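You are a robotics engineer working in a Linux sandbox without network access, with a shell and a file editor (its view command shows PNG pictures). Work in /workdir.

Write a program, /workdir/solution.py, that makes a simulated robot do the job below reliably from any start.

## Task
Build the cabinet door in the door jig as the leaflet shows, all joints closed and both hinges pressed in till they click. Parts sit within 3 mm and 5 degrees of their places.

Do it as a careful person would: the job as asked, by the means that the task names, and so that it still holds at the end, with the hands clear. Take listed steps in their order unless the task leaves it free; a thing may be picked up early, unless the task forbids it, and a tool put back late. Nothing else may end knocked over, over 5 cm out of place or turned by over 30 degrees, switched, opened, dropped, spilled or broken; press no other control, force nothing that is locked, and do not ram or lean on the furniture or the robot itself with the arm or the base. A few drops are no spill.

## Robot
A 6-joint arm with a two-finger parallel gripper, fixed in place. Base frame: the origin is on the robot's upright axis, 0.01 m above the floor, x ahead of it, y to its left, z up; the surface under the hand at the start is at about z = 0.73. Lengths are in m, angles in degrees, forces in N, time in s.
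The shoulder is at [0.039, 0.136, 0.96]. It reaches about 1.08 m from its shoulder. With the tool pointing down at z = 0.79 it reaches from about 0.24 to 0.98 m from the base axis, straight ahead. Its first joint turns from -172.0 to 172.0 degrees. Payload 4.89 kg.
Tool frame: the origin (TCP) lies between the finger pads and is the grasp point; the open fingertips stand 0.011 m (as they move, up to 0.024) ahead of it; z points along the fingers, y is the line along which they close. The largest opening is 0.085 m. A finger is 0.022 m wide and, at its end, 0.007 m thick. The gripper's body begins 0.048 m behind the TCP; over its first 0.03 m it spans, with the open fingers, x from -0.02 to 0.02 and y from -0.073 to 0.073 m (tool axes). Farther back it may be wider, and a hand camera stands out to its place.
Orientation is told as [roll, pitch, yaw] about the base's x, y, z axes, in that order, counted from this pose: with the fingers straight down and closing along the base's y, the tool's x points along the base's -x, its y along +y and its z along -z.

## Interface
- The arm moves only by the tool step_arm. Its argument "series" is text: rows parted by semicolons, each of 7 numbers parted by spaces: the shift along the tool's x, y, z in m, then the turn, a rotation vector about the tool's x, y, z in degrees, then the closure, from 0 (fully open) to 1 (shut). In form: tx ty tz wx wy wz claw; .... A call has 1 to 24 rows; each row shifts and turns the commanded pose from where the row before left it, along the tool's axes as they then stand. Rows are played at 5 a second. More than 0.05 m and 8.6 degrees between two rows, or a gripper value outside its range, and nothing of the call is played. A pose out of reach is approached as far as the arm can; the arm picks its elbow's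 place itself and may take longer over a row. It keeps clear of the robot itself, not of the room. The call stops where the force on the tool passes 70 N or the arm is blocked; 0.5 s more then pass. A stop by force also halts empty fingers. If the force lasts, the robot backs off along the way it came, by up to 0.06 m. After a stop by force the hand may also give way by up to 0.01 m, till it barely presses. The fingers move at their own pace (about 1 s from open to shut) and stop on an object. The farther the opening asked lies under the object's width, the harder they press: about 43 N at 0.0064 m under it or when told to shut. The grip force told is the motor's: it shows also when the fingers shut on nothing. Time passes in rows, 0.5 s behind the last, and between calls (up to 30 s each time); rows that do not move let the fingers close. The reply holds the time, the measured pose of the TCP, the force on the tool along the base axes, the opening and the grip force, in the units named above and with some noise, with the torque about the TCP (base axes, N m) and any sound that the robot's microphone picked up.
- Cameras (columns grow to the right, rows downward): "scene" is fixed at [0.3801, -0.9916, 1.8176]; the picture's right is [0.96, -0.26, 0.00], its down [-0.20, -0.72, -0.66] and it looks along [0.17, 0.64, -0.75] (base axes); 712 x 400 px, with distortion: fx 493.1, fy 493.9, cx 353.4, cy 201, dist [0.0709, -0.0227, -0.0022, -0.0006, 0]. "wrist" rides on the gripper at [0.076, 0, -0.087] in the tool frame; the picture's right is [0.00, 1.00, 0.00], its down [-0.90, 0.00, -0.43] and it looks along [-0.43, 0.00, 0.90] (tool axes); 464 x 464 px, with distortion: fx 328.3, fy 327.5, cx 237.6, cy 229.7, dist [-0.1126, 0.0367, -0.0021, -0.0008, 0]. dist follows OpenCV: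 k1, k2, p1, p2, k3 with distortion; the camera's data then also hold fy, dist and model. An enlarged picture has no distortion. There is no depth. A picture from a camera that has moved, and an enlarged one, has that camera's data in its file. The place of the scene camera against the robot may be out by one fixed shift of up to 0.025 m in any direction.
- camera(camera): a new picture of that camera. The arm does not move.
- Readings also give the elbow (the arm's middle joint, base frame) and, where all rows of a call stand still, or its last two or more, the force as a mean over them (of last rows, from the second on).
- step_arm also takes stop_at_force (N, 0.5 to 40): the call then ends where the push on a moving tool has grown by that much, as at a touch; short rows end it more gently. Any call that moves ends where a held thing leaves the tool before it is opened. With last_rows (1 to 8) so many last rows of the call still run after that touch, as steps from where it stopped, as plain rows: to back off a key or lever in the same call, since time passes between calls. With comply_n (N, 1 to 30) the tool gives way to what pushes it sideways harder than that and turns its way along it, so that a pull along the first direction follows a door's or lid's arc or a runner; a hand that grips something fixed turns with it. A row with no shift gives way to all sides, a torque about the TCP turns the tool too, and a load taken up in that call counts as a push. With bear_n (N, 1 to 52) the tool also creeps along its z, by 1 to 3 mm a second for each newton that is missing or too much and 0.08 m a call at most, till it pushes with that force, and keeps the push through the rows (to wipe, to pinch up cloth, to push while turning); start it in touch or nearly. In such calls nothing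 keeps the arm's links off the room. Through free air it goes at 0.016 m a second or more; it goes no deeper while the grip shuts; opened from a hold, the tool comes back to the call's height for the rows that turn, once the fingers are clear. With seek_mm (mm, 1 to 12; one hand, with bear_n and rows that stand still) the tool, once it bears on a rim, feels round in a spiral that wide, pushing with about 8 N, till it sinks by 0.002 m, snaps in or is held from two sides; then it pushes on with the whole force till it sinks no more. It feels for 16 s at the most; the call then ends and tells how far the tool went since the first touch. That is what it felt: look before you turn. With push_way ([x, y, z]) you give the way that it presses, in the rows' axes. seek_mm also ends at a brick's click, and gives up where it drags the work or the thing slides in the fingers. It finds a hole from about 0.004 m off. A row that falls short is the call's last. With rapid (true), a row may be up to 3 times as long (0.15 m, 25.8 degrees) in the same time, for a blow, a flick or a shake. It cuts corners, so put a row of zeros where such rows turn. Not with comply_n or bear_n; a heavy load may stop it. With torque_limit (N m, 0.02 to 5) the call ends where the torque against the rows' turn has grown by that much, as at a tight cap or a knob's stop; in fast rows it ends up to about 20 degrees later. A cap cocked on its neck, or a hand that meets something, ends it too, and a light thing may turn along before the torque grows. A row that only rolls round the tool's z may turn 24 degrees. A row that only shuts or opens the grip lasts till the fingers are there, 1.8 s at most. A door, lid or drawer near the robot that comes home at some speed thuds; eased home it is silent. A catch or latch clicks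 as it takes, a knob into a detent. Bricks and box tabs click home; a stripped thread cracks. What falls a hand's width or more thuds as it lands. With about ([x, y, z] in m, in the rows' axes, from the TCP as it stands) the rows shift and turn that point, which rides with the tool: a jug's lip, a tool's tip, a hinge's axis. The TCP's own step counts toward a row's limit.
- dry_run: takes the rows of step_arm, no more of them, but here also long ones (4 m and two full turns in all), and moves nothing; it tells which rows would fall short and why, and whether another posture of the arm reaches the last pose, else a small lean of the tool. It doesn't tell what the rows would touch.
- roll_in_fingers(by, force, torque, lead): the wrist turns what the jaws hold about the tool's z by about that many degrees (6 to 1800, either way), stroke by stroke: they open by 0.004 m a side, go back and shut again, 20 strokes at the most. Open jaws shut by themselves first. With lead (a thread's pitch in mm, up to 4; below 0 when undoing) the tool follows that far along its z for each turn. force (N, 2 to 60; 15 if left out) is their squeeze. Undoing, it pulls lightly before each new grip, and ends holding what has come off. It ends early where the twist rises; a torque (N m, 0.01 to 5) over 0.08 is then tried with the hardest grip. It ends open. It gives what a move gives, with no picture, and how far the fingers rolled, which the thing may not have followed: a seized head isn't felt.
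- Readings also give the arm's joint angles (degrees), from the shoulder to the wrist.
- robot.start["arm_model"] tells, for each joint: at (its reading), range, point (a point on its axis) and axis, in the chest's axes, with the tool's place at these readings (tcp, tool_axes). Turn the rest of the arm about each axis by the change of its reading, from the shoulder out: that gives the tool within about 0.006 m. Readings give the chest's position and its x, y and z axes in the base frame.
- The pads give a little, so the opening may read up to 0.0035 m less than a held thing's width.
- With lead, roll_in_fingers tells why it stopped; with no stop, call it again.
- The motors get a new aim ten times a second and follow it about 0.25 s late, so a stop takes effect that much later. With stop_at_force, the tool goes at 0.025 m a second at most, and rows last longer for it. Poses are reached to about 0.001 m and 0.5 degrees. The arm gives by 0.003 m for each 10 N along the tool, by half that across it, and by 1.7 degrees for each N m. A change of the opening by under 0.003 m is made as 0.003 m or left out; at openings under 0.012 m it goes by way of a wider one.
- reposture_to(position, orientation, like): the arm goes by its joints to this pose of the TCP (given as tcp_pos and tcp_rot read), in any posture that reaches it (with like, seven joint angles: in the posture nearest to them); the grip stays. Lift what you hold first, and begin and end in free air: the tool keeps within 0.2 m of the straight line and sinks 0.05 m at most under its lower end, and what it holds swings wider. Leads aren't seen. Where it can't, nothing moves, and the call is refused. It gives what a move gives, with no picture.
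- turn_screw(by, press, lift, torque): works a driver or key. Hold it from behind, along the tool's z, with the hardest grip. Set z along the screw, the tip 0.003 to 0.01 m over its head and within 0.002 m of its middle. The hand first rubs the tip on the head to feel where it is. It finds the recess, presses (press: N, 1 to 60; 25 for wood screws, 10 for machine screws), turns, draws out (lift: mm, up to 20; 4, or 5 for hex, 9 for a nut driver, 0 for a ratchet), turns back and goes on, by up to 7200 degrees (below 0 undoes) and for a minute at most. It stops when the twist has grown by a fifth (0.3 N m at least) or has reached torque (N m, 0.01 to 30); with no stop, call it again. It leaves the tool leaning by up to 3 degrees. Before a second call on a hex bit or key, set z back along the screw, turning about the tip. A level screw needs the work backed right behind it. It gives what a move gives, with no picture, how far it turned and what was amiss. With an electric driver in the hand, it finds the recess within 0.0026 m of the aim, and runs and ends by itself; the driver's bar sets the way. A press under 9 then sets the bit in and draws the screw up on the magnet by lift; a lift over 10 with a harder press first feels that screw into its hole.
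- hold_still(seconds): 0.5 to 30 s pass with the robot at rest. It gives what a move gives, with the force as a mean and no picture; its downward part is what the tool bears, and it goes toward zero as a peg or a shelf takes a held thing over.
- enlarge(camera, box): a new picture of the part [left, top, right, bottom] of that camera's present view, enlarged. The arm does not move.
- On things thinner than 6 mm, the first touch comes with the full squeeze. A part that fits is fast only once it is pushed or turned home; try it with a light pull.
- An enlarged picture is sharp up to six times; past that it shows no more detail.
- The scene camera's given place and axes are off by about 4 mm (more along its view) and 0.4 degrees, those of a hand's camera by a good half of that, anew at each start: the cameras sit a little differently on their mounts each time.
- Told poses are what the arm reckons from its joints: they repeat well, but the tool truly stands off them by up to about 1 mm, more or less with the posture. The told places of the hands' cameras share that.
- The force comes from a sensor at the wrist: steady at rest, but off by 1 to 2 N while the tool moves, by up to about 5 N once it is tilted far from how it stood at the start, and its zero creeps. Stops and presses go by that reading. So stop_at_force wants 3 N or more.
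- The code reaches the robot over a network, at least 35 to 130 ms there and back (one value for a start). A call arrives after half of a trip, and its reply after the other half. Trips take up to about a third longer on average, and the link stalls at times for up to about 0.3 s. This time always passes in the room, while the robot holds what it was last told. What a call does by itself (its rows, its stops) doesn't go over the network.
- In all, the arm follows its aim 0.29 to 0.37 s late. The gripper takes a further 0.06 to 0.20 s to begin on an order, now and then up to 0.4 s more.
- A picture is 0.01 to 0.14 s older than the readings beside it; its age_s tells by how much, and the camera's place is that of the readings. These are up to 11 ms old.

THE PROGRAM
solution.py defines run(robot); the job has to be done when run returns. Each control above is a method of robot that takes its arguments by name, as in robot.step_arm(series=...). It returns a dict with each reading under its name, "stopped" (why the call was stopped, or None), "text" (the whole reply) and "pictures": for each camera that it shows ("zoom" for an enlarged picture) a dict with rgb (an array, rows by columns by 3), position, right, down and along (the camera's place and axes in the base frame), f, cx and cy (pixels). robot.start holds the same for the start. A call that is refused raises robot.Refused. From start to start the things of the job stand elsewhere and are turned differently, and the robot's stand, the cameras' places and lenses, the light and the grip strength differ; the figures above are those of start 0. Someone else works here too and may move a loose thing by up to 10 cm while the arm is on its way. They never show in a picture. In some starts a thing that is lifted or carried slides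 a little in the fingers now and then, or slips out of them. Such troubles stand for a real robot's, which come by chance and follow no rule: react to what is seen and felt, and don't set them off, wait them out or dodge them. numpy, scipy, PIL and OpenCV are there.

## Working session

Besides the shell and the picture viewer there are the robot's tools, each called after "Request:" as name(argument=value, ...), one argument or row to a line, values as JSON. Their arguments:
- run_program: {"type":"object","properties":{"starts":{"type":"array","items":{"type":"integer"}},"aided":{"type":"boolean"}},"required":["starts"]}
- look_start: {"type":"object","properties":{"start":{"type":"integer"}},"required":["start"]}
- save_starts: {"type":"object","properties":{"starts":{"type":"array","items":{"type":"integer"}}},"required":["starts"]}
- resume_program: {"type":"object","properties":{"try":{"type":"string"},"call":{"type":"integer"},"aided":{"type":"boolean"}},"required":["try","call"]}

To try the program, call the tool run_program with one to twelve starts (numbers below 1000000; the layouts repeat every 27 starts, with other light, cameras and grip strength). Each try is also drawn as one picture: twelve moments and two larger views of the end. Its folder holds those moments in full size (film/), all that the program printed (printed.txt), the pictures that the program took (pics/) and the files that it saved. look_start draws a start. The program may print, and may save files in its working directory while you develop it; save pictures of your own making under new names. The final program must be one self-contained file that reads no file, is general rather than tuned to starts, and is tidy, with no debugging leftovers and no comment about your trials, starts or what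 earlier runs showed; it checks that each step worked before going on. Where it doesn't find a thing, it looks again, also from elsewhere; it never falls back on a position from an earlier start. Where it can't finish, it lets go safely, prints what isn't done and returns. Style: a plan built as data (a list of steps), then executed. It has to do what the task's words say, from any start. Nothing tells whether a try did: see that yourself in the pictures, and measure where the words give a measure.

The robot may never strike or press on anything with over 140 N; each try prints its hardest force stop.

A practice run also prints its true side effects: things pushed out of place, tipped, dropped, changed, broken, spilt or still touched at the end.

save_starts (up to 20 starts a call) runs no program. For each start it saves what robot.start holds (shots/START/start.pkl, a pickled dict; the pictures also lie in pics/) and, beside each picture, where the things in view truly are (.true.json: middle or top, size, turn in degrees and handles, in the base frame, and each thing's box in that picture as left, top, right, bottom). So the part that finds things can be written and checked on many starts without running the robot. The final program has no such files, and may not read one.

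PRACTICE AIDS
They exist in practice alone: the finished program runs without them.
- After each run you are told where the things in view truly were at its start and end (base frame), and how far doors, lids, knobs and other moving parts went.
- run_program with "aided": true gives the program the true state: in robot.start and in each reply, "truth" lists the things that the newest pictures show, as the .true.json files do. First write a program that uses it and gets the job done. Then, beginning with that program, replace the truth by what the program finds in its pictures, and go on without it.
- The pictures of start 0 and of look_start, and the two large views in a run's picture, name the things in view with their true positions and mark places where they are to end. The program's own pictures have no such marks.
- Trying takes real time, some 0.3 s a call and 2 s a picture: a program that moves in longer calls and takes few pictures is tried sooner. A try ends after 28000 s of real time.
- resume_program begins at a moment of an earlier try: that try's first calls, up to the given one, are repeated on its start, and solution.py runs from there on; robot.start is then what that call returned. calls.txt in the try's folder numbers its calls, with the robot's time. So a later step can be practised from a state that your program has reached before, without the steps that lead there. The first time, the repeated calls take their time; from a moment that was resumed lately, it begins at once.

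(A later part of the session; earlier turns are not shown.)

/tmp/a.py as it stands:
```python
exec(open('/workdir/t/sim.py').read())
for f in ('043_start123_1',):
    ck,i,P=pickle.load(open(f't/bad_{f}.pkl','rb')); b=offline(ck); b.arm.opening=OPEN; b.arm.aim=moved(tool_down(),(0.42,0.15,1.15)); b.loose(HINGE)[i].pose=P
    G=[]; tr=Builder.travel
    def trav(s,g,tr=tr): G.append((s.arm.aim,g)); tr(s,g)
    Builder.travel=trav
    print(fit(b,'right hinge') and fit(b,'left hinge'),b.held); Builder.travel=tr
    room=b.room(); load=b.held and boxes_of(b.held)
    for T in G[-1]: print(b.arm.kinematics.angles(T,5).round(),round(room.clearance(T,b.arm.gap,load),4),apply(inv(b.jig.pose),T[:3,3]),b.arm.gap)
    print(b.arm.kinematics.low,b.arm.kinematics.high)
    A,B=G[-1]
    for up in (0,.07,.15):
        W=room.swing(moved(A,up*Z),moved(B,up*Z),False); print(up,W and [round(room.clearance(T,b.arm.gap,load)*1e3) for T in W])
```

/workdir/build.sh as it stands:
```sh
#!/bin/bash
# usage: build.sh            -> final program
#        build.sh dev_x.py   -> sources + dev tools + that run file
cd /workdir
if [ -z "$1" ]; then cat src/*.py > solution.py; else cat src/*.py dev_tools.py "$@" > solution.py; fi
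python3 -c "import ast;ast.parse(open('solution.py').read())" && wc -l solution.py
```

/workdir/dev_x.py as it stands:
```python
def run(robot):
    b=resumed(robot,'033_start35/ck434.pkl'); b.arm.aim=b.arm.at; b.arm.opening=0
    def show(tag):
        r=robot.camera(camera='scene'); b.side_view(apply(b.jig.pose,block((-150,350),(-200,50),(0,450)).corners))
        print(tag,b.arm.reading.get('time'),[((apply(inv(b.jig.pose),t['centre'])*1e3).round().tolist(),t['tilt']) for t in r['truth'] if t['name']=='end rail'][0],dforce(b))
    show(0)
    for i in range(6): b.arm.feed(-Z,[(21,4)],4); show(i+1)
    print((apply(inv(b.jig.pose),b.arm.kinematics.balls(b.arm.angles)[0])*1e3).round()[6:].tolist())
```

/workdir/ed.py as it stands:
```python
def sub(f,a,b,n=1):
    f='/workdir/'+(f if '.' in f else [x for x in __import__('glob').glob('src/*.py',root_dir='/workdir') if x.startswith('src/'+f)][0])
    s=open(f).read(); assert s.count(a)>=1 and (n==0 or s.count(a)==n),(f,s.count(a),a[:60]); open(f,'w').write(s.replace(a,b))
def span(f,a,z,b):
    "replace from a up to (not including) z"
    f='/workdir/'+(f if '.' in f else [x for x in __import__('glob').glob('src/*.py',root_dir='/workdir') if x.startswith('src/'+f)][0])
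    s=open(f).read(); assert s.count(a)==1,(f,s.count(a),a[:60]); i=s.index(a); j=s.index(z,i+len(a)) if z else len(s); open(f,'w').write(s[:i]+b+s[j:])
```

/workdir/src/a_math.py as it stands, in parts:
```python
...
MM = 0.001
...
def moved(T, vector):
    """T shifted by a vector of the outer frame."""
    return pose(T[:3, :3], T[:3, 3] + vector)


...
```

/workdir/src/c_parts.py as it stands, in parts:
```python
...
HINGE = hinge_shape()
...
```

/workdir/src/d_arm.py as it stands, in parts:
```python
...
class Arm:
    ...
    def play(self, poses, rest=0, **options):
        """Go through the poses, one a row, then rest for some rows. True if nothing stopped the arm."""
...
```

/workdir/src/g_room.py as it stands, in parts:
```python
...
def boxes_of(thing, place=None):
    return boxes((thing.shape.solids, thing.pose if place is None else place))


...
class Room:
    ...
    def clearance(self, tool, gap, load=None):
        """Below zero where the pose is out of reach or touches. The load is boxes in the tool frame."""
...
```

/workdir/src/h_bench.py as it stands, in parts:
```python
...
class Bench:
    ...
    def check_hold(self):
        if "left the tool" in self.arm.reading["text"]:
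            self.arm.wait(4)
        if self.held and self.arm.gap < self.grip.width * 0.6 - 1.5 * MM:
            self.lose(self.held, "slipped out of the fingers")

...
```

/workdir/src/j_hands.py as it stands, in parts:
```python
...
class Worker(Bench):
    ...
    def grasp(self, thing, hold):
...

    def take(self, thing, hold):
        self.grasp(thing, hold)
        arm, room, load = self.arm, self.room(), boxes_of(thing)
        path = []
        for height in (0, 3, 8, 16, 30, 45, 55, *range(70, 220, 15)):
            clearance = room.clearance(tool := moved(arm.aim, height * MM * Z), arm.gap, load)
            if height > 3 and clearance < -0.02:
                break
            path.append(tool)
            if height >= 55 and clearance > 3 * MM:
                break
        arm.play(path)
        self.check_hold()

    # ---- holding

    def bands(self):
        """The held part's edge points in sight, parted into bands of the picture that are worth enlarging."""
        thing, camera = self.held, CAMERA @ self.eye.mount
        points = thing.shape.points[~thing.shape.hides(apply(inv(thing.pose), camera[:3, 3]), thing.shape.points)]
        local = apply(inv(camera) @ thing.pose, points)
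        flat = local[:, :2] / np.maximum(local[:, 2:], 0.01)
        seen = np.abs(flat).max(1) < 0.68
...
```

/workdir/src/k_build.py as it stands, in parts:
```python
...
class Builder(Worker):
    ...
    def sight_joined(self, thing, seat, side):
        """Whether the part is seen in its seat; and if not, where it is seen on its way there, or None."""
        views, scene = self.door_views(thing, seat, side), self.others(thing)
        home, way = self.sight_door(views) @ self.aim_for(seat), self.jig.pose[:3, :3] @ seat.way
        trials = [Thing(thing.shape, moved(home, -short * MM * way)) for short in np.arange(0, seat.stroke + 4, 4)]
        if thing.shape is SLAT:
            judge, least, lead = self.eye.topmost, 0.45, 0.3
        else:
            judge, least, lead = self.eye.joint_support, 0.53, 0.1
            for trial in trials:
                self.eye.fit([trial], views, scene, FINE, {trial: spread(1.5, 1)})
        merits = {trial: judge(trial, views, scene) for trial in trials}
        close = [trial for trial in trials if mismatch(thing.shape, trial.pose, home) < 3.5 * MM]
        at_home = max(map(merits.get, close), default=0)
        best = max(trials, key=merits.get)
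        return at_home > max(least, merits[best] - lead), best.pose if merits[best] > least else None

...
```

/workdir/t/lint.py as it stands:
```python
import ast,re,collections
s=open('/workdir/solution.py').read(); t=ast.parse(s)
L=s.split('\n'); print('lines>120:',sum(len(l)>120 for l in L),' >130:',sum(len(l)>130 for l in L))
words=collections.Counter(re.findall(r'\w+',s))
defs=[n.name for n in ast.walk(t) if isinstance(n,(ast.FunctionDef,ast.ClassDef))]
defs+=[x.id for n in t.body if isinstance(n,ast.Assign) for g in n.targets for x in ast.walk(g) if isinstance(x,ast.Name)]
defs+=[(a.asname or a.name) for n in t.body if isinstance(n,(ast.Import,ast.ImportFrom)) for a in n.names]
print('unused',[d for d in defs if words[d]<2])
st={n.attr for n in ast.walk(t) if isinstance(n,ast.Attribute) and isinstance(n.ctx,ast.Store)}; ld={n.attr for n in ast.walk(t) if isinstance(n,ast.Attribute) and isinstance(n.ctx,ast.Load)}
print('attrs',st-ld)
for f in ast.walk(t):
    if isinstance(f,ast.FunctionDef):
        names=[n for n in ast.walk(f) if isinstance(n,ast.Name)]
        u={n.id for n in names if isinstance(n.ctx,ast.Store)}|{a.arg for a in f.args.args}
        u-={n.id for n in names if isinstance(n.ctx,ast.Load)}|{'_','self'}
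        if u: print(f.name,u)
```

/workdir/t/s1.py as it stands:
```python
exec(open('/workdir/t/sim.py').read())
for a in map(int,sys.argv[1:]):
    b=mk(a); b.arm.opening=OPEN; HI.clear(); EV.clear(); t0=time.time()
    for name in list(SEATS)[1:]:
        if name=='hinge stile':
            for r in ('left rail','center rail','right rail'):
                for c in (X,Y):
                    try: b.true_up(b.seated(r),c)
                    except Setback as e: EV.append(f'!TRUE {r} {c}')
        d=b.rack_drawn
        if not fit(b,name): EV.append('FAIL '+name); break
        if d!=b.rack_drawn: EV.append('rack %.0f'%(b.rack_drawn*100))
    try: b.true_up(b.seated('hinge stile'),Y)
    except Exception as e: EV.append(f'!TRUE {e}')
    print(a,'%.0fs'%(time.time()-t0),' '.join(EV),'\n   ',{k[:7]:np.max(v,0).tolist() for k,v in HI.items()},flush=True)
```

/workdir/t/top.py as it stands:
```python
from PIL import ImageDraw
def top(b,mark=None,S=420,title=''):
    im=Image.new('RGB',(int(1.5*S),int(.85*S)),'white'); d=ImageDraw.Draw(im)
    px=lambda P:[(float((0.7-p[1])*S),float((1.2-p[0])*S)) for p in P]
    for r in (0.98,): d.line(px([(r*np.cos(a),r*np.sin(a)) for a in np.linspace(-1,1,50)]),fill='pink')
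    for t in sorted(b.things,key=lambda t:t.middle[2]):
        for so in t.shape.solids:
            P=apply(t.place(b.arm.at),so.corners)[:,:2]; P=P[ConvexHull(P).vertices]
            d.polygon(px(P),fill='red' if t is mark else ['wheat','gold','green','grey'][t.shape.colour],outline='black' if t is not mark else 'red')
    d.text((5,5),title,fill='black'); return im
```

```bash
cd /workdir && cat > /tmp/e.py <<'E'
from ed import *
span('j','''    def take(self''','''    # ---- holding''','''    def take(self, thing, hold):
        """Grasp the thing and lift it till it is clear, or as clear as it gets."""
        self.grasp(thing, hold)
        arm, room, load = self.arm, self.room(), boxes_of(thing)
        path, clearances = [moved(arm.aim, height * MM * Z) for height in (0, 3)], [-np.inf, -1]
        for height in (8, 16, 30, 45, 55, *range(70, 220, 15)):
            path.append(moved(arm.aim, height * MM * Z))
            if (clearance := room.clearance(path[-1], arm.gap, load)) < -0.02:
                break
            clearances.append(min(clearance, 3 * MM) + 1e-6 * height)
            if height >= 55 and clearance > 3 * MM:
                break
        arm.play(path[:np.argmax(clearances) + 1])
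        self.check_hold()

''')
E
PYTHONPATH=. python3 /tmp/e.py; python3 /tmp/a.py | tr -d , | cut -c1-100 | head -3; (timeout 500 python3 t/s5.py "left rail" 4 runs/042_start* & timeout 500 python3 t/s5.py "hinge stile" 3 runs/042_start*  runs/043_start12*; wait)
```

```text
True None
[ 16.  65.  34.  97.  91. -43.] 0.05 [-0.502  0.038  0.08 ] 0.029500000000000002
[-13.  32.  66.  84.  92. 172.] 0.0062 [-0.105 -0.067  0.247] 0.029500000000000002
51 of 51
48 of 48
```

```bash
cd /workdir && cat > /tmp/e.py <<'E'
from ed import *
sub('k','''self.eye.joint_support, 0.53, 0.1''','''self.eye.joint_support, 0.47 if thing.shape is HINGE else 0.53, 0.1''')
E
PYTHONPATH=. python3 /tmp/e.py; (python3 t/s1.py 1 11 12 16 | grep -v "^ " | cut -c1-200 & python3 t/s1.py 2 4 7 10 | grep -v "^ "| cut -c1-200; wait); ./build.sh; python3 t/lint.py; grep -n "save_views\|held{" dev_tools.py | cut -c1-150; ./build.sh dev_run.py; mkdir -p bak/044 && cp src/* bak/044
```

```text
2 58s ps 0 er 2 aside cr 2 er 0 er 0 ss 0 ss 1 rack 8 ss 0 ss 0 ss 0 ss 0 rack 0 ss 1 ss 0 ss 0 ss 0 hs 0 ch 1 ch 2 
4 60s er 0 aside er 0 aside ps 0 cr 0 er 0 er 0 ss 0 ss 3 rack 12 ss 0 ss 0 ss 0 ss 0 ss 1 rack 0 ss 0 ss 0 ss 0 hs 0 ch 0 ch 1 
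7 60s ch 0 aside er 9 aside ps 0 cr 0 er 5 er 3 ss 0 ss 1 rack 11 ss 0 ss 0 ss 0 ss 0 rack 0 ss 1 ss 0 ss 0 ss 0 hs 0 ch 1 ch 2 
10 53s cr 0 aside er 6 aside ps 0 cr 0 er 1 er 0 ss 1 ss 0 ss 0 ss 0 ss 1 ss 0 ss 0 ss 0 hs 0 ch 0 ch 3 
1 85s er 0 aside ps 0 cr 9 aside cr 0 er 0 ch 4 aside er 2 ss 1 ss 0 ss 0 ss 0 ss 1 ss 0 ss 0 ss 0 hs 0 ch 0 ch 4 
11 61s er 0 aside cr 0 aside er 2 aside ps 0 cr 0 er 0 er 0 ss 1 ss 0 ss 0 ss 0 ss 1 ss 0 ss 0 ss 0 hs 0 ch 0 ch 4 
12 79s ch 0 aside er 6 aside ps 0 cr 0 er 0 er 3 ss 0 ss 1 rack 10 ss 0 ss 0 ss 0 ss 0 rack 0 ss 1 ss 0 ss 0 ss 0 hs 0 ch 0 ch 0 
16 57s cr 0 aside ch 4 aside ch 4 aside ps 0 cr 0 er 0 er 1 ss 0 ss 1 rack 2 ss 0 ss 0 rack 0 ss 0 ss 0 ss 1 ss 0 ss 0 ss 0 hs 0 ch 0 ch 4 
2404 solution.py
lines>120: 0  >130: 0
unused []
attrs set()
59:def save_views(b,views,things=()):
73:    if s.last_support==1: pickle.dump(dict(state=state(s),views=_VIEWS[-len(views):],truth=list(_NOW)),open(f'held{_N[0]}.pkl','wb'))
74:    t0=time.process_time(); _sh(s,views); save_views(s,views)
2553 solution.py
```

Request:
run_program(
  starts=[97,109,112,145,147,149,151,113],
  aided=true,
)

```text
start 97: the program ran to its end; ended at 2694 s after 1171 calls; force stops 0; side effects: none; picture: runs/044_start97/film.png
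truly, at the start (base frame, m): plain stile middle [0.633, -0.045, 0.768], turned 94.0 degrees; end rail middle [0.802, 0.39, 0.752], turned 85.0 degrees; end rail middle [0.527, 0.292, 0.752], turned 141.0 degrees; center rail middle [0.743, 0.003, 0.764], turned 97.0 degrees; door slat middle [0.665, -0.367, 0.772], turned -82.0 degrees; door slat middle [0.7, -0.363, 0.772], turned -82.0 degrees; door slat middle [0.736, -0.359, 0.772], turned -82.0 degrees; door slat middle [0.772, -0.352, 0.772], turned -82.0 degrees; door slat middle [0.808, -0.35, 0.772], turned -82.0 degrees; door slat middle [0.843, -0.341, 0.772], turned -82.0 degrees; door slat middle [0.879, -0.34, 0.772], turned -82.0 degrees; door slat middle [0.915, -0.336, 0.772], turned -82.0 degrees; hinge stile middle [0.553, -0.019, 0.752], turned -93.0 degrees; cup hinge middle [0.833, 0.2, 0.753], turned -25.0 degrees; cup hinge middle [0.916, 0.296, 0.753], turned 88.0 degrees
truly, at the end (base frame, m): plain stile middle [0.762, -0.004, 0.78], turned -90.0 degrees; end rail middle [0.762, -0.174, 0.877], turned 90.0 degrees; end rail middle [0.762, 0.166, 0.877], turned -90.0 degrees; center rail middle [0.762, -0.004, 0.877], turned -90.0 degrees; door slat middle [0.762, -0.087, 0.856], turned -90.0 degrees; door slat middle [0.762, -0.086, 0.816], turned -90.0 degrees; door slat middle [0.762, -0.086, 0.895], turned -90.0 degrees; door slat middle [0.762, 0.078, 0.935], turned -90.0 degrees; door slat middle [0.762, 0.078, 0.895], turned -90.0 degrees; door slat middle [0.763, 0.078, 0.856], turned -90.0 degrees; door slat middle [0.762, -0.087, 0.935], turned -90.0 degrees; door slat middle [0.762, 0.079, 0.816], turned -90.0 degrees; hinge stile middle [0.762, -0.004, 0.974], turned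 -90.0 degrees; cup hinge middle [0.726, -0.109, 0.977], turned -90.0 degrees; cup hinge middle [0.726, 0.101, 0.977], turned -90.0 degrees
[177] fit the center rail: the center rail slipped out of the fingers
[412] fit the left slat 2: the slat slipped out of the fingers
[551] fit the right slat 1: the slat slipped out of the fingers
[662] fit the right slat 3: the slat is not where it was
[876] fit the right slat 4: the slat cannot be gripped as it lies
[935] fit the right slat 4: the fingers missed the slat
[955] fit the right slat 4: the fingers missed the slat
[963] fit the right slat 4: the slat is not where it was
[1165] check the door: the top of the door stood 2.3 mm out and was trued up
[1171] The door is built.

start 109: the program ran to its end; ended at 1268 s after 808 calls; force stops 0; side effects: none; picture: runs/044_start109/film.png
truly, at the start (base frame, m): plain stile middle [0.644, -0.046, 0.764], turned -84.0 degrees; end rail middle [0.513, 0.39, 0.748], turned 9.0 degrees; end rail middle [0.832, -0.045, 0.757], turned 133.0 degrees; center rail middle [0.684, -0.032, 0.748], turned -175.0 degrees; door slat middle [0.595, -0.364, 0.768], turned -90.0 degrees; door slat middle [0.631, -0.365, 0.768], turned -90.0 degrees; door slat middle [0.667, -0.366, 0.768], turned -90.0 degrees; door slat middle [0.703, -0.364, 0.768], turned -90.0 degrees; door slat middle [0.739, -0.367, 0.768], turned -90.0 degrees; door slat middle [0.775, -0.363, 0.768], turned -90.0 degrees; door slat middle [0.811, -0.366, 0.768], turned -90.0 degrees; door slat middle [0.847, -0.368, 0.768], turned -90.0 degrees; hinge stile middle [0.531, -0.039, 0.748], turned -85.0 degrees; cup hinge middle [0.517, 0.285, 0.749], turned -105.0 degrees; cup hinge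 middle [0.811, 0.358, 0.749], turned 32.0 degrees; rail block middle [0.668, 0.23, 0.755], turned -90.0 degrees
truly, at the end (base frame, m): plain stile middle [0.756, -0.049, 0.776], turned -85.0 degrees; end rail middle [0.74, 0.12, 0.873], turned -85.0 degrees; end rail middle [0.772, -0.218, 0.873], turned 95.0 degrees; center rail middle [0.756, -0.049, 0.873], turned 95.0 degrees; door slat middle [0.764, -0.13, 0.931], turned -85.0 degrees; door slat middle [0.764, -0.13, 0.891], turned -85.0 degrees; door slat middle [0.764, -0.131, 0.852], turned -85.0 degrees; door slat middle [0.764, -0.131, 0.812], turned -85.0 degrees; door slat middle [0.748, 0.034, 0.931], turned -85.0 degrees; door slat middle [0.748, 0.033, 0.891], turned -85.0 degrees; door slat middle [0.749, 0.033, 0.852], turned -85.0 degrees; door slat middle [0.748, 0.034, 0.812], turned -85.0 degrees; hinge stile middle [0.756, -0.049, 0.97], turned -85.0 degrees; cup hinge middle [0.73, -0.157, 0.972], turned -85.0 degrees; cup hinge middle [0.71, 0.052, 0.972], turned -85.0 degrees
[186] fit the left rail: the end rail slipped out of the fingers
[606] fit the right slat 4: the slat slipped out of the fingers
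[808] The door is built.

start 112: the program ran to its end; ended at 1169 s after 760 calls; force stops 0; side effects: none; picture: runs/044_start112/film.png
truly, at the start (base frame, m): plain stile middle [0.704, -0.205, 0.774], turned -84.0 degrees; end rail middle [0.927, -0.008, 0.759], turned 152.0 degrees; end rail middle [0.9, -0.173, 0.766], turned 83.0 degrees; center rail middle [0.741, -0.17, 0.766], turned 9.0 degrees; door slat middle [0.682, -0.513, 0.779], turned -88.0 degrees; door slat middle [0.718, -0.513, 0.779], turned -88.0 degrees; door slat middle [0.754, -0.513, 0.779], turned -88.0 degrees; door slat middle [0.79, -0.509, 0.779], turned -88.0 degrees; door slat middle [0.826, -0.511, 0.779], turned -88.0 degrees; door slat middle [0.862, -0.506, 0.779], turned -88.0 degrees; door slat middle [0.898, -0.508, 0.779], turned -88.0 degrees; door slat middle [0.934, -0.508, 0.779], turned -88.0 degrees; hinge stile middle [0.598, -0.22, 0.759], turned 90.0 degrees; cup hinge middle [0.747, 0.24, 0.759], turned -159.0 degrees; cup hinge middle [0.599, 0.056, 0.759], turned 20.0 degrees; rail block middle [0.797, 0.088, 0.765], turned -100.0 degrees
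truly, at the end (base frame, m): plain stile middle [0.806, -0.191, 0.786], turned -93.0 degrees; end rail middle [0.796, -0.36, 0.883], turned 87.0 degrees; end rail middle [0.816, -0.021, 0.883], turned -93.0 degrees; center rail middle [0.806, -0.191, 0.883], turned -93.0 degrees; door slat middle [0.801, -0.273, 0.941], turned -94.0 degrees; door slat middle [0.801, -0.273, 0.902], turned -94.0 degrees; door slat middle [0.801, -0.274, 0.862], turned -93.0 degrees; door slat middle [0.801, -0.273, 0.823], turned -93.0 degrees; door slat middle [0.811, -0.108, 0.941], turned -94.0 degrees; door slat middle [0.811, -0.108, 0.902], turned -94.0 degrees; door slat middle [0.811, -0.108, 0.862], turned -93.0 degrees; door slat middle [0.811, -0.109, 0.823], turned 87.0 degrees; hinge stile middle [0.806, -0.191, 0.98], turned -93.0 degrees; cup hinge middle [0.776, -0.084, 0.983], turned -93.0 degrees; cup hinge middle [0.764, -0.293, 0.983], turned -93.0 degrees
[760] The door is built.

start 145: the program ran to its end; ended at 1135 s after 731 calls; force stops 0; side effects: none; picture: runs/044_start145/film.png
truly, at the start (base frame, m): plain stile middle [0.69, -0.111, 0.774], turned -94.0 degrees; end rail middle [0.607, 0.299, 0.758], turned -121.0 degrees; end rail middle [0.895, -0.076, 0.765], turned 140.0 degrees; center rail middle [0.805, -0.079, 0.77], turned 121.0 degrees; door slat middle [0.577, -0.438, 0.778], turned -94.0 degrees; door slat middle [0.613, -0.442, 0.778], turned -94.0 degrees; door slat middle [0.649, -0.445, 0.778], turned -94.0 degrees; door slat middle [0.685, -0.445, 0.778], turned -94.0 degrees; door slat middle [0.72, -0.451, 0.778], turned -94.0 degrees; door slat middle [0.757, -0.449, 0.778], turned -94.0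 degrees; door slat middle [0.792, -0.455, 0.778], turned -94.0 degrees; door slat middle [0.828, -0.459, 0.778], turned -94.0 degrees; hinge stile middle [0.605, -0.106, 0.758], turned -94.0 degrees; cup hinge middle [0.667, 0.343, 0.759], turned 88.0 degrees; cup hinge middle [0.836, 0.282, 0.759], turned 129.0 degrees; slat block middle [0.702, -0.448, 0.76], turned -94.0 degrees
truly, at the end (base frame, m): plain stile middle [0.794, -0.118, 0.786], turned 86.0 degrees; end rail middle [0.783, -0.288, 0.883], turned 86.0 degrees; end rail middle [0.805, 0.051, 0.883], turned -94.0 degrees; center rail middle [0.794, -0.119, 0.883], turned -94.0 degrees; door slat middle [0.789, -0.201, 0.941], turned -94.0 degrees; door slat middle [0.789, -0.201, 0.901], turned -94.0 degrees; door slat middle [0.789, -0.2, 0.862], turned -94.0 degrees; door slat middle [0.788, -0.201, 0.822], turned -94.0 degrees; door slat middle [0.8, -0.036, 0.941], turned -94.0 degrees; door slat middle [0.8, -0.037, 0.901], turned -94.0 degrees; door slat middle [0.799, -0.036, 0.862], turned -94.0 degrees; door slat middle [0.799, -0.036, 0.822], turned -94.0 degrees; hinge stile middle [0.794, -0.119, 0.98], turned -94.0 degrees; cup hinge middle [0.751, -0.221, 0.982], turned -94.0 degrees; cup hinge middle [0.765, -0.012, 0.982], turned -94.0 degrees
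[731] The door is built.

start 147: the program ran to its end; ended at 1365 s after 859 calls; force stops 0; side effects: none; picture: runs/044_start147/film.png
truly, at the start (base frame, m): plain stile middle [0.674, -0.113, 0.773], turned 80.0 degrees; end rail middle [0.884, 0.274, 0.765], turned -113.0 degrees; end rail middle [0.909, -0.036, 0.758], turned -169.0 degrees; center rail middle [0.771, 0.329, 0.758], turned -54.0 degrees; door slat middle [0.681, -0.447, 0.778], turned -99.0 degrees; door slat middle [0.716, -0.454, 0.778], turned -99.0 degrees; door slat middle [0.751, -0.461, 0.778], turned -99.0 degrees; door slat middle [0.787, -0.465, 0.778], turned -99.0 degrees; door slat middle [0.822, -0.474, 0.778], turned -99.0 degrees; door slat middle [0.859, -0.475, 0.778], turned -99.0 degrees; door slat middle [0.894, -0.484, 0.778], turned -99.0 degrees; door slat middle [0.929, -0.492, 0.778], turned -99.0 degrees; hinge stile middle [0.564, 0.182, 0.758], turned 94.0 degrees; cup hinge middle [0.949, 0.211, 0.786], turned 83.0 degrees; cup hinge middle [0.744, 0.401, 0.758], turned -92.0 degrees; rail block middle [0.784, 0.201, 0.764], turned -97.0 degrees
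truly, at the end (base frame, m): plain stile middle [0.798, -0.138, 0.785], turned 92.0 degrees; end rail middle [0.792, 0.032, 0.882], turned -88.0 degrees; end rail middle [0.805, -0.308, 0.882], turned 92.0 degrees; center rail middle [0.798, -0.138, 0.882], turned 92.0 degrees; door slat middle [0.801, -0.221, 0.94], turned 92.0 degrees; door slat middle [0.802, -0.221, 0.901], turned 92.0 degrees; door slat middle [0.802, -0.221, 0.862], turned 92.0 degrees; door slat middle [0.801, -0.22, 0.822], turned 92.0 degrees; door slat middle [0.795, -0.056, 0.94], turned 92.0 degrees; door slat middle [0.795, -0.056, 0.901], turned 92.0 degrees; door slat middle [0.796, -0.056, 0.862], turned 92.0 degrees; door slat middle [0.795, -0.056, 0.822], turned 92.0 degrees; hinge stile middle [0.798, -0.138, 0.979], turned -88.0 degrees; cup hinge middle [0.758, -0.034, 0.982], turned -88.0 degrees; cup hinge middle [0.766, -0.244, 0.982], turned -88.0 degrees
[792] fit the left hinge: the cup hinge is not where it was
[859] The door is built.

start 149: the program ran to its end; ended at 1112 s after 756 calls; force stops 0; side effects: none; picture: runs/044_start149/film.png
truly, at the start (base frame, m): plain stile middle [0.933, 0.067, 0.766], turned -85.0 degrees; end rail middle [0.802, -0.126, 0.763], turned -73.0 degrees; end rail middle [0.62, 0.103, 0.751], turned 0.0 degrees; center rail middle [0.71, 0.342, 0.751], turned 124.0 degrees; door slat middle [0.707, -0.549, 0.771], turned -66.0 degrees; door slat middle [0.741, -0.536, 0.771], turned -66.0 degrees; door slat middle [0.774, -0.522, 0.771], turned -66.0 degrees; door slat middle [0.806, -0.506, 0.771], turned -66.0 degrees; door slat middle [0.84, -0.494, 0.771], turned -66.0 degrees; door slat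 middle [0.871, -0.475, 0.771], turned -66.0 degrees; door slat middle [0.906, -0.464, 0.771], turned -66.0 degrees; door slat middle [0.939, -0.451, 0.771], turned -66.0 degrees; hinge stile middle [0.649, -0.199, 0.751], turned -81.0 degrees; cup hinge middle [0.82, 0.428, 0.751], turned -8.0 degrees; cup hinge middle [0.627, 0.362, 0.751], turned -54.0 degrees; rail block middle [0.767, 0.169, 0.757], turned -85.0 degrees
truly, at the end (base frame, m): plain stile middle [0.842, -0.125, 0.778], turned -85.0 degrees; end rail middle [0.827, 0.045, 0.875], turned -85.0 degrees; end rail middle [0.856, -0.294, 0.875], turned 95.0 degrees; center rail middle [0.842, -0.125, 0.875], turned -85.0 degrees; door slat middle [0.849, -0.207, 0.934], turned 95.0 degrees; door slat middle [0.849, -0.208, 0.894], turned -85.0 degrees; door slat middle [0.849, -0.207, 0.855], turned -85.0 degrees; door slat middle [0.849, -0.207, 0.815], turned -85.0 degrees; door slat middle [0.835, -0.043, 0.934], turned -85.0 degrees; door slat middle [0.835, -0.043, 0.894], turned -85.0 degrees; door slat middle [0.835, -0.044, 0.855], turned -85.0 degrees; door slat middle [0.835, -0.044, 0.815], turned 95.0 degrees; hinge stile middle [0.841, -0.125, 0.973], turned -85.0 degrees; cup hinge middle [0.815, -0.233, 0.976], turned -85.0 degrees; cup hinge middle [0.797, -0.023, 0.976], turned -85.0 degrees
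[756] The door is built.

start 151: the program ran to its end; ended at 1247 s after 805 calls; force stops 0; side effects: none; picture: runs/044_start151/film.png
truly, at the start (base frame, m): plain stile middle [0.633, -0.045, 0.757], turned 94.0 degrees; end rail middle [0.802, 0.39, 0.742], turned 85.0 degrees; end rail middle [0.527, 0.292, 0.742], turned 141.0 degrees; center rail middle [0.743, 0.003, 0.754], turned 97.0 degrees; door slat middle [0.665, -0.367, 0.762], turned -82.0 degrees; door slat middle [0.7, -0.363, 0.762], turned -82.0 degrees; door slat middle [0.736, -0.359, 0.762], turned -82.0 degrees; door slat middle [0.772, -0.352, 0.762], turned -82.0 degrees; door slat middle [0.808, -0.35, 0.762], turned -82.0 degrees; door slat middle [0.843, -0.341, 0.762], turned -82.0 degrees; door slat middle [0.879, -0.34, 0.762], turned -82.0 degrees; door slat middle [0.915, -0.336, 0.762], turned -82.0 degrees; hinge stile middle [0.553, -0.019, 0.742], turned -93.0 degrees; cup hinge middle [0.833, 0.2, 0.742], turned -25.0 degrees; cup hinge middle [0.916, 0.296, 0.742], turned 88.0 degrees; rail block middle [0.712, 0.297, 0.748], turned -90.0 degrees
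truly, at the end (base frame, m): plain stile middle [0.762, -0.003, 0.769], turned 90.0 degrees; end rail middle [0.763, -0.173, 0.866], turned 90.0 degrees; end rail middle [0.762, 0.167, 0.866], turned -90.0 degrees; center rail middle [0.762, -0.003, 0.866], turned -90.0 degrees; door slat middle [0.762, -0.085, 0.925], turned 90.0 degrees; door slat middle [0.763, -0.085, 0.885], turned 90.0 degrees; door slat middle [0.763, -0.084, 0.846], turned 90.0 degrees; door slat middle [0.762, -0.086, 0.806], turned 90.0 degrees; door slat middle [0.762, 0.08, 0.925], turned 90.0 degrees; door slat middle [0.762, 0.08, 0.885], turned 90.0 degrees; door slat middle [0.763, 0.08, 0.846], turned 90.0 degrees; door slat middle [0.762, 0.08, 0.806], turned 90.0 degrees; hinge stile middle [0.762, -0.003, 0.964], turned -90.0 degrees; cup hinge middle [0.726, 0.102, 0.967], turned -90.0 degrees; cup hinge middle [0.726, -0.108, 0.967], turned -90.0 degrees
[805] The door is built.

start 113: the program ran to its end; ended at 1211 s after 780 calls; force stops 0; side effects: none; picture: runs/044_start113/film.png
truly, at the start (base frame, m): plain stile middle [0.747, -0.165, 0.771], turned 100.0 degrees; end rail middle [0.903, -0.098, 0.765], turned -62.0 degrees; end rail middle [0.752, 0.027, 0.771], turned -169.0 degrees; center rail middle [0.805, 0.351, 0.756], turned -13.0 degrees; door slat middle [0.624, -0.439, 0.776], turned -93.0 degrees; door slat middle [0.66, -0.442, 0.776], turned -93.0 degrees; door slat middle [0.696, -0.445, 0.776], turned -93.0 degrees; door slat middle [0.732, -0.445, 0.776], turned -93.0 degrees; door slat middle [0.768, -0.45, 0.776], turned -93.0 degrees; door slat middle [0.804, -0.448, 0.776], turned -93.0 degrees; door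 slat middle [0.84, -0.454, 0.776], turned -93.0 degrees; door slat middle [0.876, -0.458, 0.776], turned -93.0 degrees; hinge stile middle [0.642, -0.148, 0.756], turned -88.0 degrees; cup hinge middle [0.879, 0.341, 0.756], turned 127.0 degrees; cup hinge middle [0.646, 0.392, 0.756], turned 16.0 degrees; rail block middle [0.781, 0.182, 0.762], turned -86.0 degrees
truly, at the end (base frame, m): plain stile middle [0.827, -0.105, 0.783], turned -89.0 degrees; end rail middle [0.825, 0.065, 0.88], turned -89.0 degrees; end rail middle [0.828, -0.275, 0.88], turned 91.0 degrees; center rail middle [0.827, -0.105, 0.88], turned 91.0 degrees; door slat middle [0.828, -0.187, 0.939], turned -90.0 degrees; door slat middle [0.828, -0.187, 0.899], turned -90.0 degrees; door slat middle [0.828, -0.187, 0.86], turned -90.0 degrees; door slat middle [0.828, -0.187, 0.82], turned -89.0 degrees; door slat middle [0.826, -0.021, 0.939], turned -90.0 degrees; door slat middle [0.826, -0.022, 0.899], turned -90.0 degrees; door slat middle [0.827, -0.022, 0.86], turned -90.0 degrees; door slat middle [0.826, -0.021, 0.82], turned -89.0 degrees; hinge stile middle [0.826, -0.105, 0.978], turned -89.0 degrees; cup hinge middle [0.789, 0.0, 0.98], turned -89.0 degrees; cup hinge middle [0.791, -0.21, 0.98], turned -89.0 degrees
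[774] check the door: the top of the door stood 2.0 mm out and was trued up
[780] The door is built.
```

```bash
cd /workdir && ./build.sh && python3 t/lint.py; wc -l solution.py; head -60 solution.py; tail -120 solution.py
```

```text
2404 solution.py
lines>120: 0  >130: 0
unused []
attrs set()
2404 solution.py
"""Builds the cabinet door of the leaflet upright in the door jig.

Things are found by fitting their edges to pictures of the hand camera. The door's frame has its
origin on the jig's floor, X along the jig (to the right as seen from the hinge side), Y away from
the hinge side and Z up; each part's own frame lies as it does in the finished door.
"""
import functools
import itertools
from collections import namedtuple

import cv2
import numpy as np
from scipy.spatial import ConvexHull
from scipy.spatial.transform import Rotation

MM = 0.001
X, Y, Z = np.eye(3)


class Setback(Exception):
    """A step did not work out, but it may be tried again."""


class GiveUp(Exception):
    """The job cannot be finished."""


# ---------------------------------------------------------------- poses

def pose(rotation=None, place=(0, 0, 0)):
    T = np.eye(4)
    if rotation is not None:
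        T[:3, :3] = rotation
    T[:3, 3] = place
    return T


def shift(x=0.0, y=0.0, z=0.0):
    return pose(place=(x, y, z))


def turn(axis, degrees):
    return pose(cv2.Rodrigues(np.radians(degrees) * np.asarray(axis, float))[0])


def twist(six):
    """The pose for a shift and a rotation vector (radians)."""
    return pose(cv2.Rodrigues(np.array(six[3:], float))[0], six[:3])


def untwist(T):
    return np.r_[T[:3, 3], Rotation.from_matrix(T[:3, :3]).as_rotvec()]


def inv(T):
    return pose(T[:3, :3].T, -T[:3, :3].T @ T[:3, 3])


def apply(T, points):
    return np.asarray(points) @ T[:3, :3].T + T[:3, 3]
        merits = {trial: judge(trial, views, scene) for trial in trials}
        close = [trial for trial in trials if mismatch(thing.shape, trial.pose, home) < 3.5 * MM]
        at_home = max(map(merits.get, close), default=0)
        best = max(trials, key=merits.get)
        return at_home > max(least, merits[best] - lead), best.pose if merits[best] > least else None

    def inspect(self, thing):
        """See that the part sits in its seat. One that stands short of it counts as loose again."""
        seat, thing.seat, self.target, places = thing.seat, None, None, []
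        for side in (-Y, X - Y, -X - Y):
            at_home, place = self.sight_joined(thing, seat, unit(side))
            if at_home:
                thing.seat = seat
                return
            places += [] if place is None else [place]
        if not places:
            self.lose(thing, "is not in its seat")
        thing.pose = places[0]
        raise Setback(f"the {seat.name} has to be set in anew")

    def true_up(self, part, closing):
        """Stand a rail or the whole door upright between the fingers, closing along an axis, and press it down."""
        arm, part.pose = self.arm, self.jig.pose @ part.seat.pose
        top = part.shape.corners[part.shape.corners[:, 2] > part.shape.corners[:, 2].max() - 10 * MM]
        size = np.array([*np.ptp(top[:, :2], axis=0), np.ptp(part.shape.corners[:, 2])]) / MM
        room = self.room([part])
        grips = pinches(np.zeros(3), size, closing, -Z, {0: 0}, either_way({0: 0, 20: 0}), {14: 0})
        ways = [(grip, [part.pose @ grip.tool @ shift(z=-back) for back in (0, 0.05)]) for grip in grips]
        grip = next((grip for grip, way in ways if room.passes(way, grip.width + 0.03, None, MM)), None)
        if grip is None:
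            raise Setback(f"the hand cannot get at the top of the {part.seat.name}")
        tool, arm.opening = part.pose @ grip.tool, grip.width + 0.03
        self.travel(tool @ shift(z=-0.05))
        arm.go(tool, 4 * MM, rest=1, stop_at_force=10)
        for opening in (grip.width + 0.02, grip.width + 0.011, grip.width + 0.006, 0):
            arm.set_opening(opening)
        arm.feed(-Z, [(15, 1.5)], 20)
        arm.wait()
        arm.go(moved(arm.aim, 0.3 * MM * max(arm.force[2], 0) * Z), 2 * MM, rest=2)
        for spare in (3, 7, 20):
            arm.set_opening(grip.width + spare * MM)
        arm.go(tool @ shift(z=-0.05), 0.01)

    def check_door(self):
        """See that the door stands upright with its joints closed; its top tells."""
        stile = self.seated("hinge stile")
        views = self.door_views(stile, stile.seat)
        reckoned = self.sight_door(views)
        seen = Thing(HINGE_STILE, reckoned @ stile.pose)
        self.eye.fit([seen], views, self.others(stile), COARSE[3:] + FINE, {seen: spread(3, 1)})
        off = mismatch(HINGE_STILE, seen.pose, reckoned @ self.jig.pose @ stile.seat.pose)
        if off > min(2 + self.times_trued, 4) * MM:
            self.times_trued += 1
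            self.true_up(stile, Y)
            raise Setback(f"the top of the door stood {off / MM:.1f} mm out and was trued up")

    # ---- setbacks

    def recover(self):
        """Get into a state from which a step can be tried again."""
        self.arm.wait(3)
        self.check_hold()
        if self.last_seen is None:
            return
        seat = self.target and SEATS[self.target.name]
        if seat and np.linalg.norm((self.last_seen - apply(self.jig.pose @ seat.pose, seat.shape.middle))[:2]) < 0.012:
            fallen_in = Thing(seat.shape, self.jig.pose @ seat.pose)
            fallen_in.seat, self.last_seen = seat, None
            self.things.append(fallen_in)
        else:
            self.find_again()


def nudges(seat):
    """Small changes of the aim, in the part's frame, to try one after the other."""
    across = np.cross(seat.way, X)
    steps = [1.5 * across, -1.5 * across, 2 * X, -2 * X, 3 * across, -3 * across]
    if seat.shape is PLAIN_STILE:
        steps = [2 * X, -2 * X, 4 * X, -4 * X, *steps[:2]]
    turns = [turn(Z, angle) for angle in {HINGE_STILE: (0.6, -0.6), SLAT: (1.5, -1.5)}.get(seat.shape, ())]
    return [np.eye(4), np.eye(4), *turns, *[shift(*step * MM) for step in steps]]


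# ---------------------------------------------------------------- the plan

Step = namedtuple("Step", "title action arguments")
TRIES = 20
PLAN = [
    Step("find the jig and the parts", Builder.survey, ()),
    *[Step(f"fit the {name}", Builder.install, (name,)) for name in list(SEATS)[1:]],
    Step("check the door", Builder.check_door, ()),
    Step("take the hand away", Builder.stand_clear, ()),
]
RETREAT = [Step("put down what is held", Builder.put_back, ()), PLAN[-1]]


def carry_out(builder, step, tries):
    """True once the step has worked."""
    for attempt in range(tries):
        try:
            if attempt:
                builder.recover()
            step.action(builder, *step.arguments)
            return True
        except (Setback, GiveUp, builder.robot.Refused, ValueError, LookupError, ArithmeticError, cv2.error) as why:
            print(f"{step.title}: {why}")
            if isinstance(why, GiveUp):
                break
    return False


def run(robot):
    builder = Builder(robot)
    for index, step in enumerate(PLAN):
        if not carry_out(builder, step, TRIES):
            for last_step in RETREAT:
                carry_out(builder, last_step, 1)
            print("Not done: " + "; ".join(left.title for left in PLAN[index:]))
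            return
    print("The door is built.")
```

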